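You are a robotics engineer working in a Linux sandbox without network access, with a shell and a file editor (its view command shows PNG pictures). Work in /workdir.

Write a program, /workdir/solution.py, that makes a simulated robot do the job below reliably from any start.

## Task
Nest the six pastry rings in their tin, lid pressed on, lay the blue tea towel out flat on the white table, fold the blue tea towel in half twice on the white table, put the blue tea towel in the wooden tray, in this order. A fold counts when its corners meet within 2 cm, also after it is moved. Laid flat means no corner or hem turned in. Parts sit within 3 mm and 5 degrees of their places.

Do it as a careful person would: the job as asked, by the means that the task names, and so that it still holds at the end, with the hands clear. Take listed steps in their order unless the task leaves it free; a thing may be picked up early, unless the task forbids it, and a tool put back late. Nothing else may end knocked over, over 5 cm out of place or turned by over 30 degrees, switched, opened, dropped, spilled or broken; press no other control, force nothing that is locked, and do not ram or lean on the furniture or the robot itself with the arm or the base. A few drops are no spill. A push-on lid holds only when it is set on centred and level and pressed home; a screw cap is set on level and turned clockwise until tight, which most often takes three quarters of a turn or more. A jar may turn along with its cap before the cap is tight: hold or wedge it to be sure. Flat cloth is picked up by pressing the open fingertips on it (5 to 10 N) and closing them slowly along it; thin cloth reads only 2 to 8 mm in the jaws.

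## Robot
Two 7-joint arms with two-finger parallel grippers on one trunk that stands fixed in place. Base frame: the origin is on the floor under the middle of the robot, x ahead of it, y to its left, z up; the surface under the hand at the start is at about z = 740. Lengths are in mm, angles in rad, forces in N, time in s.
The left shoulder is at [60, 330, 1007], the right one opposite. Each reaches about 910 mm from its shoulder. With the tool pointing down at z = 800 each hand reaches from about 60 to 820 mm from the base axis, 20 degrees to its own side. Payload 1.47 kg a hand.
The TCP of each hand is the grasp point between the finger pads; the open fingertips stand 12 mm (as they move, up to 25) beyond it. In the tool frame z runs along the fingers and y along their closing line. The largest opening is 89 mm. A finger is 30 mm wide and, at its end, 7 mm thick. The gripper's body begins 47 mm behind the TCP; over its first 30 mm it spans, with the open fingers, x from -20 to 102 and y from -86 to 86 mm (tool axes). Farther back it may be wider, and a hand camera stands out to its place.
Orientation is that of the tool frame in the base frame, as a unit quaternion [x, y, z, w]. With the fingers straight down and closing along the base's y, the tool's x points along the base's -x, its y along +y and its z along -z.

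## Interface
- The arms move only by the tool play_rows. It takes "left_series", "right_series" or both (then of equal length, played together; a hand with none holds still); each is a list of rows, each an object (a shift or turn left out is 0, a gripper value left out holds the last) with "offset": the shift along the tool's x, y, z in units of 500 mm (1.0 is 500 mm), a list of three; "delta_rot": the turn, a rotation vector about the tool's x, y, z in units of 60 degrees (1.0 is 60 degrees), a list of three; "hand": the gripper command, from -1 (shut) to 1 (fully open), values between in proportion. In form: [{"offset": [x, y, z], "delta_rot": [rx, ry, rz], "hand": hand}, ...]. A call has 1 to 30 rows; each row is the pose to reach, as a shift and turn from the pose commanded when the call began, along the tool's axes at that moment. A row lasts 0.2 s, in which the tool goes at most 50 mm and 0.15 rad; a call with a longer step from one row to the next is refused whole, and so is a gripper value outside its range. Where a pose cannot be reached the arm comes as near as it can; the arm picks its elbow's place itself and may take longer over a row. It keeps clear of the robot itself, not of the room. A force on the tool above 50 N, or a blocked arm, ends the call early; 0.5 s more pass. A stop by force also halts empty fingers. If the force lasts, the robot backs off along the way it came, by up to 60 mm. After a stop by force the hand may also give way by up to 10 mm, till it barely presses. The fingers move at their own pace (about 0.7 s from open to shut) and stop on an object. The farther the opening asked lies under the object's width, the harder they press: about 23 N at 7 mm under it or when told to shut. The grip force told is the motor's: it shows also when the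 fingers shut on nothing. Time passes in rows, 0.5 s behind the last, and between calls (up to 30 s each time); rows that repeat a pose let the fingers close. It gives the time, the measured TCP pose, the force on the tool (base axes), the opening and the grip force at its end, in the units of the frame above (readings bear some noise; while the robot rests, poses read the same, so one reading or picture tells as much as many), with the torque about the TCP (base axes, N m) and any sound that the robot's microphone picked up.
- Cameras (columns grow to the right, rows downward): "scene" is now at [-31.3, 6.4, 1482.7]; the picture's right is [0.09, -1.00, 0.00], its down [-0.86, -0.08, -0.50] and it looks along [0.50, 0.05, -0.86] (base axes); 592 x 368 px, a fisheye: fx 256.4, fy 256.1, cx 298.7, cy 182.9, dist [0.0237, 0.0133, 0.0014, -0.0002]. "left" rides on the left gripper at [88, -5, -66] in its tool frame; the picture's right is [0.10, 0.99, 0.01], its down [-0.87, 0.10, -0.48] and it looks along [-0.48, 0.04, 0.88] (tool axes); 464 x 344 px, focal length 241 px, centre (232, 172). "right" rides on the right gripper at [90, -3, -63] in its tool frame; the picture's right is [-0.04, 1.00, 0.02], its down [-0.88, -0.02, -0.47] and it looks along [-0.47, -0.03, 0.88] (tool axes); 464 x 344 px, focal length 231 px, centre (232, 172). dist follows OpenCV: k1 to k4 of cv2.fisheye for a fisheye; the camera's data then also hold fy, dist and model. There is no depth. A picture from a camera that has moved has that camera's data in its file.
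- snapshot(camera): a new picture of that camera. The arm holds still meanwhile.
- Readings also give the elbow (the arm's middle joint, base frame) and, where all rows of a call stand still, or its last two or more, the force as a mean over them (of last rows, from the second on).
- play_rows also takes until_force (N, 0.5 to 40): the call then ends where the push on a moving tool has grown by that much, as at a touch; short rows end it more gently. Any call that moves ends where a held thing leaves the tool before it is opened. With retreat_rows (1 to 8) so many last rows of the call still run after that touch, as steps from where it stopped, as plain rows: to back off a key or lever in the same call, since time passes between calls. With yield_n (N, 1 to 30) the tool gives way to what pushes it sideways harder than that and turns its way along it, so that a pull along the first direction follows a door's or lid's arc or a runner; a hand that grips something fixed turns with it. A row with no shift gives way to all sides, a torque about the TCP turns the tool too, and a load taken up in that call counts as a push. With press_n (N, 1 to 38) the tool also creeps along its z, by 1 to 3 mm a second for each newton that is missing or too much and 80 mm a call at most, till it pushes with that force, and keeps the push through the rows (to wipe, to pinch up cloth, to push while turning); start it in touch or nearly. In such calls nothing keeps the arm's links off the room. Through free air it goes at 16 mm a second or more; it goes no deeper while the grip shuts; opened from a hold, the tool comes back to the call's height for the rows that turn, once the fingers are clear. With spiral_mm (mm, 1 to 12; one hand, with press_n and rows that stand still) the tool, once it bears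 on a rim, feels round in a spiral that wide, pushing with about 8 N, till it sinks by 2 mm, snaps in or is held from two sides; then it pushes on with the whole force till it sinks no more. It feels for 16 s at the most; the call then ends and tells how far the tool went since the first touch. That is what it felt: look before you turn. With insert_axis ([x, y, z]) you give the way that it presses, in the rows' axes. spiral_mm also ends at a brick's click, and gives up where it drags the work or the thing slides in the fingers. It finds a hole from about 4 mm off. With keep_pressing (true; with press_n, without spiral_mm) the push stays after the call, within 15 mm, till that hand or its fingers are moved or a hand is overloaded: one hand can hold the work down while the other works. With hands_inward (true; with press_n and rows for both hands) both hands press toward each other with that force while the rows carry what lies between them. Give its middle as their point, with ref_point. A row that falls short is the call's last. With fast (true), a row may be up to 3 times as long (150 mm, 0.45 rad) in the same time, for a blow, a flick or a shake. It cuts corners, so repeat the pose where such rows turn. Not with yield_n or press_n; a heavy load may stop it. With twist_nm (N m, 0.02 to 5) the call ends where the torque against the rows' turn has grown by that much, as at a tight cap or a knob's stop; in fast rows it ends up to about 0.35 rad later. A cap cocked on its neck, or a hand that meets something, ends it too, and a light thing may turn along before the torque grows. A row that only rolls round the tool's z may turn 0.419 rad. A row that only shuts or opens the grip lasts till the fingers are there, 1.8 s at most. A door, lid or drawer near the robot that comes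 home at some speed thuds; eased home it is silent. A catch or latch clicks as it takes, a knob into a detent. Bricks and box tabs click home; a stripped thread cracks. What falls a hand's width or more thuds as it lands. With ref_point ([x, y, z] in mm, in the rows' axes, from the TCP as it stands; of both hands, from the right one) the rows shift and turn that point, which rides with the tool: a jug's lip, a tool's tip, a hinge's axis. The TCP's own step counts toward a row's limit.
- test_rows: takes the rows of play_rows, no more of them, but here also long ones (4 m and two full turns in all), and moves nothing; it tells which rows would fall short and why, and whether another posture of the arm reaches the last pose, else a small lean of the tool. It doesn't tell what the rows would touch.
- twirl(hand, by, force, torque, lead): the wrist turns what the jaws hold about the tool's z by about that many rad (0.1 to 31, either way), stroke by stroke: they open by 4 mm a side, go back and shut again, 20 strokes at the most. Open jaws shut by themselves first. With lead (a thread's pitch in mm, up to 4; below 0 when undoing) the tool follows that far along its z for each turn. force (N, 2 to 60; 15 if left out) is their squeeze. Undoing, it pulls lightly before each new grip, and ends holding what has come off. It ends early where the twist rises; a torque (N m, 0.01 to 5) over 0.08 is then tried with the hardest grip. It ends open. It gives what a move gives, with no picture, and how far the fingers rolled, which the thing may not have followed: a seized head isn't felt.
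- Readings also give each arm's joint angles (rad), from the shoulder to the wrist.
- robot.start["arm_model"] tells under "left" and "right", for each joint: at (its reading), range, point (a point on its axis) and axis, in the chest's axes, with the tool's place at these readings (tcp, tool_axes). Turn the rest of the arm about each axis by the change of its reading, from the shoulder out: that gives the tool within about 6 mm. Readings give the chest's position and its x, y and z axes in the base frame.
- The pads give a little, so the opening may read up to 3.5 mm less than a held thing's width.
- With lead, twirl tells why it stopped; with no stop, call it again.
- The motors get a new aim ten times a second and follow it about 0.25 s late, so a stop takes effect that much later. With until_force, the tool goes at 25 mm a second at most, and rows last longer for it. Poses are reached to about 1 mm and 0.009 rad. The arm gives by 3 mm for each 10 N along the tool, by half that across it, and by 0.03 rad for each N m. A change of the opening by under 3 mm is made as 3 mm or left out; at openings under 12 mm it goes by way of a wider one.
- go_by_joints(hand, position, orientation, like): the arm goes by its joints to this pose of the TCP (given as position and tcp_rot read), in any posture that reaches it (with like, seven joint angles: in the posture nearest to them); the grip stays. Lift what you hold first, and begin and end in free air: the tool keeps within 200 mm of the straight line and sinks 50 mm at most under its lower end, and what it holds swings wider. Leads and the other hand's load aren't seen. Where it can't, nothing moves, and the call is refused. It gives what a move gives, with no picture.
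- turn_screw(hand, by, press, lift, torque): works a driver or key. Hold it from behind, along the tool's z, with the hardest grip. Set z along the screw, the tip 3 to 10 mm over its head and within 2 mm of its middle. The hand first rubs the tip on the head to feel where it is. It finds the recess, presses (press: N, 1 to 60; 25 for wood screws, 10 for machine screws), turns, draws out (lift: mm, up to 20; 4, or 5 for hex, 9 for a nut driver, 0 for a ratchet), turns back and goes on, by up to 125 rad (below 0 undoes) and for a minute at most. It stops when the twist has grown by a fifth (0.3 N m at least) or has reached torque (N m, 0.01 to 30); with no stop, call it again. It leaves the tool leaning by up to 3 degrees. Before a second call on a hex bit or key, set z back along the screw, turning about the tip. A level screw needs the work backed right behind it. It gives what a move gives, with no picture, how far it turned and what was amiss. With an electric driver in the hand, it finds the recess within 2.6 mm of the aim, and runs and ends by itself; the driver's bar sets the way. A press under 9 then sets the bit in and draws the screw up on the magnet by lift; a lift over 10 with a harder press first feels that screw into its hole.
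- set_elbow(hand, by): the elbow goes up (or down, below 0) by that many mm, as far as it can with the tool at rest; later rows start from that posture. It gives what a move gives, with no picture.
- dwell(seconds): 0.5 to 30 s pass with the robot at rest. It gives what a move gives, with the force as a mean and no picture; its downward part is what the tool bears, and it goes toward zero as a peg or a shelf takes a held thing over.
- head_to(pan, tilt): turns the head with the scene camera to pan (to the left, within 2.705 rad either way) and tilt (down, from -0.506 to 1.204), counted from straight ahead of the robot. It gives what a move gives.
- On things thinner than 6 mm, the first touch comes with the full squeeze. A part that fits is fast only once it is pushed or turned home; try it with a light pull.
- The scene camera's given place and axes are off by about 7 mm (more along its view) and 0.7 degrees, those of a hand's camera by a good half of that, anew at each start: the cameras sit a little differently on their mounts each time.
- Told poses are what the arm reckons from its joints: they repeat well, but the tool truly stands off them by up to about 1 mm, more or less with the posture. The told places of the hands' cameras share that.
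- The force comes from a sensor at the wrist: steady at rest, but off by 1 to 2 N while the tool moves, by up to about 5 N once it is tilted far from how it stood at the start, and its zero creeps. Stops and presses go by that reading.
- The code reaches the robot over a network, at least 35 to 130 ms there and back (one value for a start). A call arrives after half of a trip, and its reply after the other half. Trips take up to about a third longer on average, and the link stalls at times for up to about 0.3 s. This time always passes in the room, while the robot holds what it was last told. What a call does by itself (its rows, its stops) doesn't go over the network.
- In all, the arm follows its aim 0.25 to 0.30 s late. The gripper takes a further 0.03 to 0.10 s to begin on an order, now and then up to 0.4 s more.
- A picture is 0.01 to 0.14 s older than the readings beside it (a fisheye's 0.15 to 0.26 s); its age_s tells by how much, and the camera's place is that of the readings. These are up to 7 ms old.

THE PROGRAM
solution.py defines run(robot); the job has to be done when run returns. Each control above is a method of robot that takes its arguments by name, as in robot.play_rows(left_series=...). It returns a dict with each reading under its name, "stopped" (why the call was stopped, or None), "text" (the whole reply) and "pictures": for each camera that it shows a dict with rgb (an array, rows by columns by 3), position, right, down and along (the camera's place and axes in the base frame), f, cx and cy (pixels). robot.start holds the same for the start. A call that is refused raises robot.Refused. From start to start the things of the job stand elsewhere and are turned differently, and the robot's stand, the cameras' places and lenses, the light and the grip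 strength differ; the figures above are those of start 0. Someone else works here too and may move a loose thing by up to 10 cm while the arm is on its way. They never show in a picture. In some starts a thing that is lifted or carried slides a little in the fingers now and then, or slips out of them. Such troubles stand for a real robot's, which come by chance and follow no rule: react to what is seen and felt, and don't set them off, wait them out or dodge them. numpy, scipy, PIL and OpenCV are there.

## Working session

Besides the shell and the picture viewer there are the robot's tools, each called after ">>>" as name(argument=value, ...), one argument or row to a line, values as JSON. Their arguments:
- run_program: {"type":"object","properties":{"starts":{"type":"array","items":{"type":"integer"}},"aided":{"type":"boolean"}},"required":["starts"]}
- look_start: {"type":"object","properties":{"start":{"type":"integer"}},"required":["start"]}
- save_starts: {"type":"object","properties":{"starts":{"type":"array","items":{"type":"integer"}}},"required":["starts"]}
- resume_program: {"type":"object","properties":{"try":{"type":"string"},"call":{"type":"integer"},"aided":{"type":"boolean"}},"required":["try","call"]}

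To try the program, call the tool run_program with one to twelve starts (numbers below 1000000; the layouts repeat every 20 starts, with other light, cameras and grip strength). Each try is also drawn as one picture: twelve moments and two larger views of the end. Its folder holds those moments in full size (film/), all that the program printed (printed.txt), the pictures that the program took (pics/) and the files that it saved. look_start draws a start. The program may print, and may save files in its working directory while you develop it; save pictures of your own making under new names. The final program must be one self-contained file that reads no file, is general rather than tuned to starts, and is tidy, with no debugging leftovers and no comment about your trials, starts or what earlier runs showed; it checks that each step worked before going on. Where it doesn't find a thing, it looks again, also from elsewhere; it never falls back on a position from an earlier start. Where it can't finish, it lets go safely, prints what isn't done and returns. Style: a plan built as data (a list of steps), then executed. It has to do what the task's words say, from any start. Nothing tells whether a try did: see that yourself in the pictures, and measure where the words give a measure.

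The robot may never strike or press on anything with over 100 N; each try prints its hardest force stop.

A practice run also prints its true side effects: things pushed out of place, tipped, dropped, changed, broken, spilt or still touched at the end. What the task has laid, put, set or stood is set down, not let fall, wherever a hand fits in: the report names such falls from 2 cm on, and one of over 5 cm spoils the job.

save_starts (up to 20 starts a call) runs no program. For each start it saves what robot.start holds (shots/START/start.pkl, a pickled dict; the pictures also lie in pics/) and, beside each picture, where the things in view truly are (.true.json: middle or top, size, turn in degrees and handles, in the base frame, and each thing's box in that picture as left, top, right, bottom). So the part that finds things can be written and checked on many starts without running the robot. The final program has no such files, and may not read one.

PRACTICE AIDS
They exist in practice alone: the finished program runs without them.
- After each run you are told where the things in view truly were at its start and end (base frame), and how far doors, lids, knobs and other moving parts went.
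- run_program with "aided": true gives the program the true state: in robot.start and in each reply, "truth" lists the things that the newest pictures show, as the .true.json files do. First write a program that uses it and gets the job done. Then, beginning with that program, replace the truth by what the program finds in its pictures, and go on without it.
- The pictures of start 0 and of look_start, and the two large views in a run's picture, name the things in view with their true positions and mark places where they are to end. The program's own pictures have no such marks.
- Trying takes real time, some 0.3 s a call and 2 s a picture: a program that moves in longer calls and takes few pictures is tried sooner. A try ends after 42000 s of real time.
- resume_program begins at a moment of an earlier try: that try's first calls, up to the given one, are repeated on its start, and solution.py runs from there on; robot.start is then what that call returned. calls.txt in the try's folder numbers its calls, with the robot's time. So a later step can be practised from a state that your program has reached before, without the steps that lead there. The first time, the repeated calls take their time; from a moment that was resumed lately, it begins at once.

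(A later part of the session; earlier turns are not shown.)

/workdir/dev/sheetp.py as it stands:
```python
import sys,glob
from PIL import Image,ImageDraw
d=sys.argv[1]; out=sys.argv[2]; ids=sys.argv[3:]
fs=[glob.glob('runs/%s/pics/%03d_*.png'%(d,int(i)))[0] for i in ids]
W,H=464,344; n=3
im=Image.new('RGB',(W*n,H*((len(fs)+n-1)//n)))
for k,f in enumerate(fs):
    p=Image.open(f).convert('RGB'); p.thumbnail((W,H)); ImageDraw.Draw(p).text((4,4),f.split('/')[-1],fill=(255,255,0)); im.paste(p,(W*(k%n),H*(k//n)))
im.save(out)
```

View /workdir/runs/147_start272/film.png

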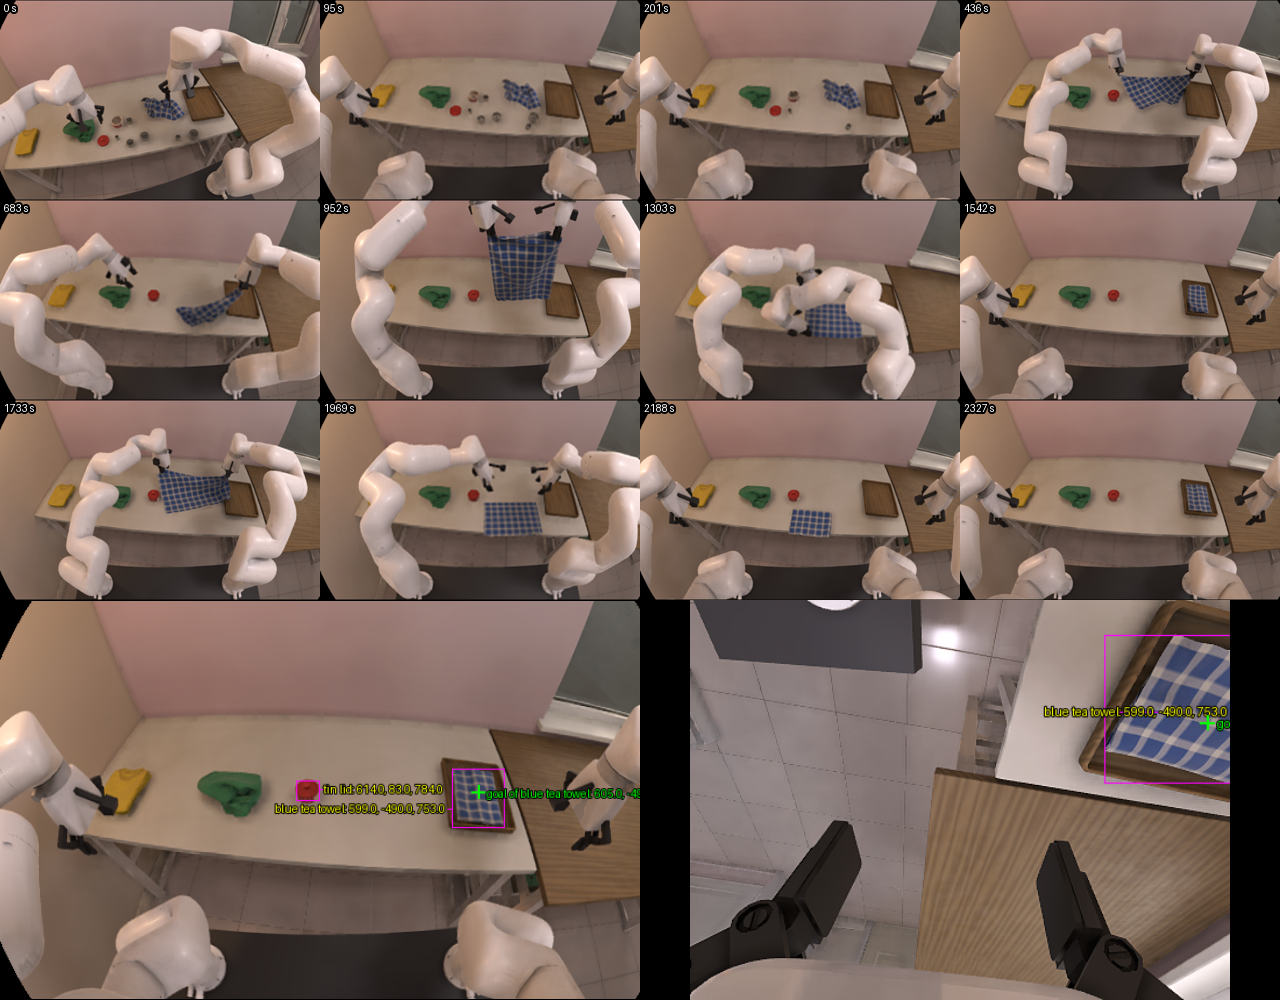

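```bash
cd /workdir && python dev/sheetp.py 147_start262 view/a262.png 880 881 893 896 941 953 && cmp solution.py dev/solution_147.py && grep -nE "open\(|np\.load|pickle|imread|truth" solution.py
```

```text
(no output)
```

View /workdir/view/a262.png

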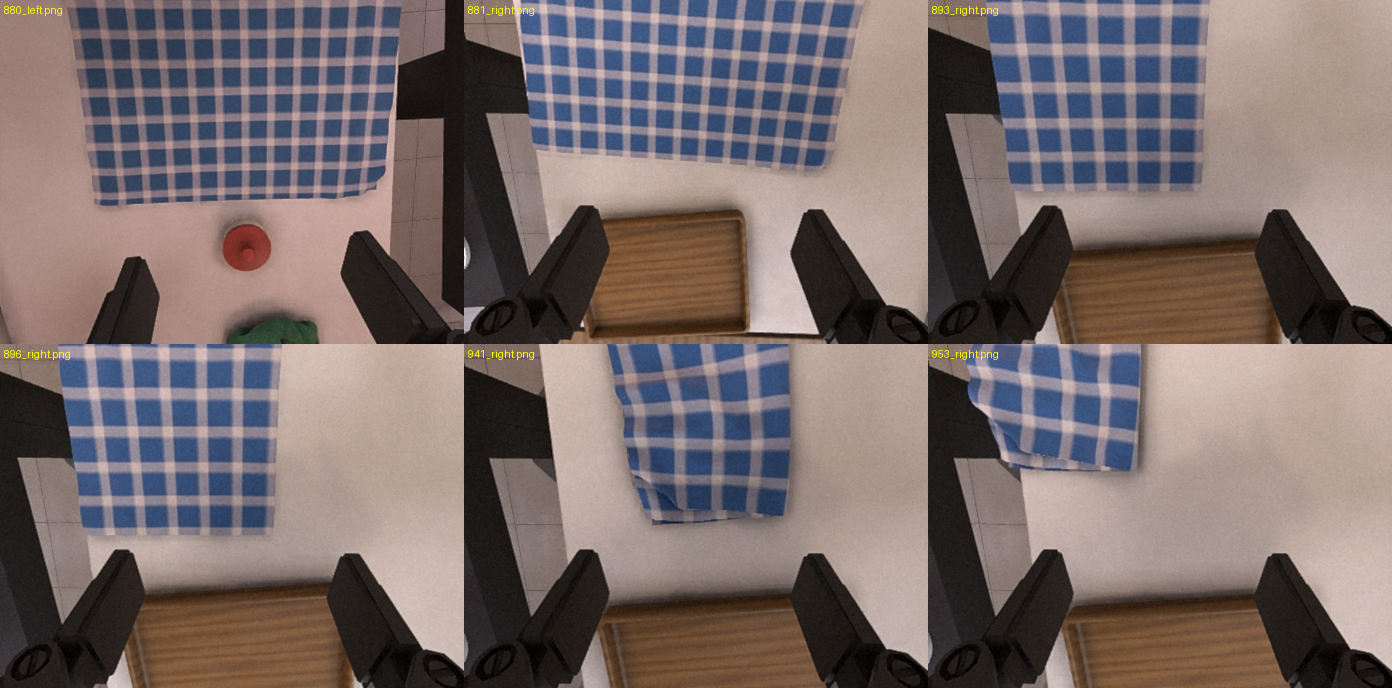

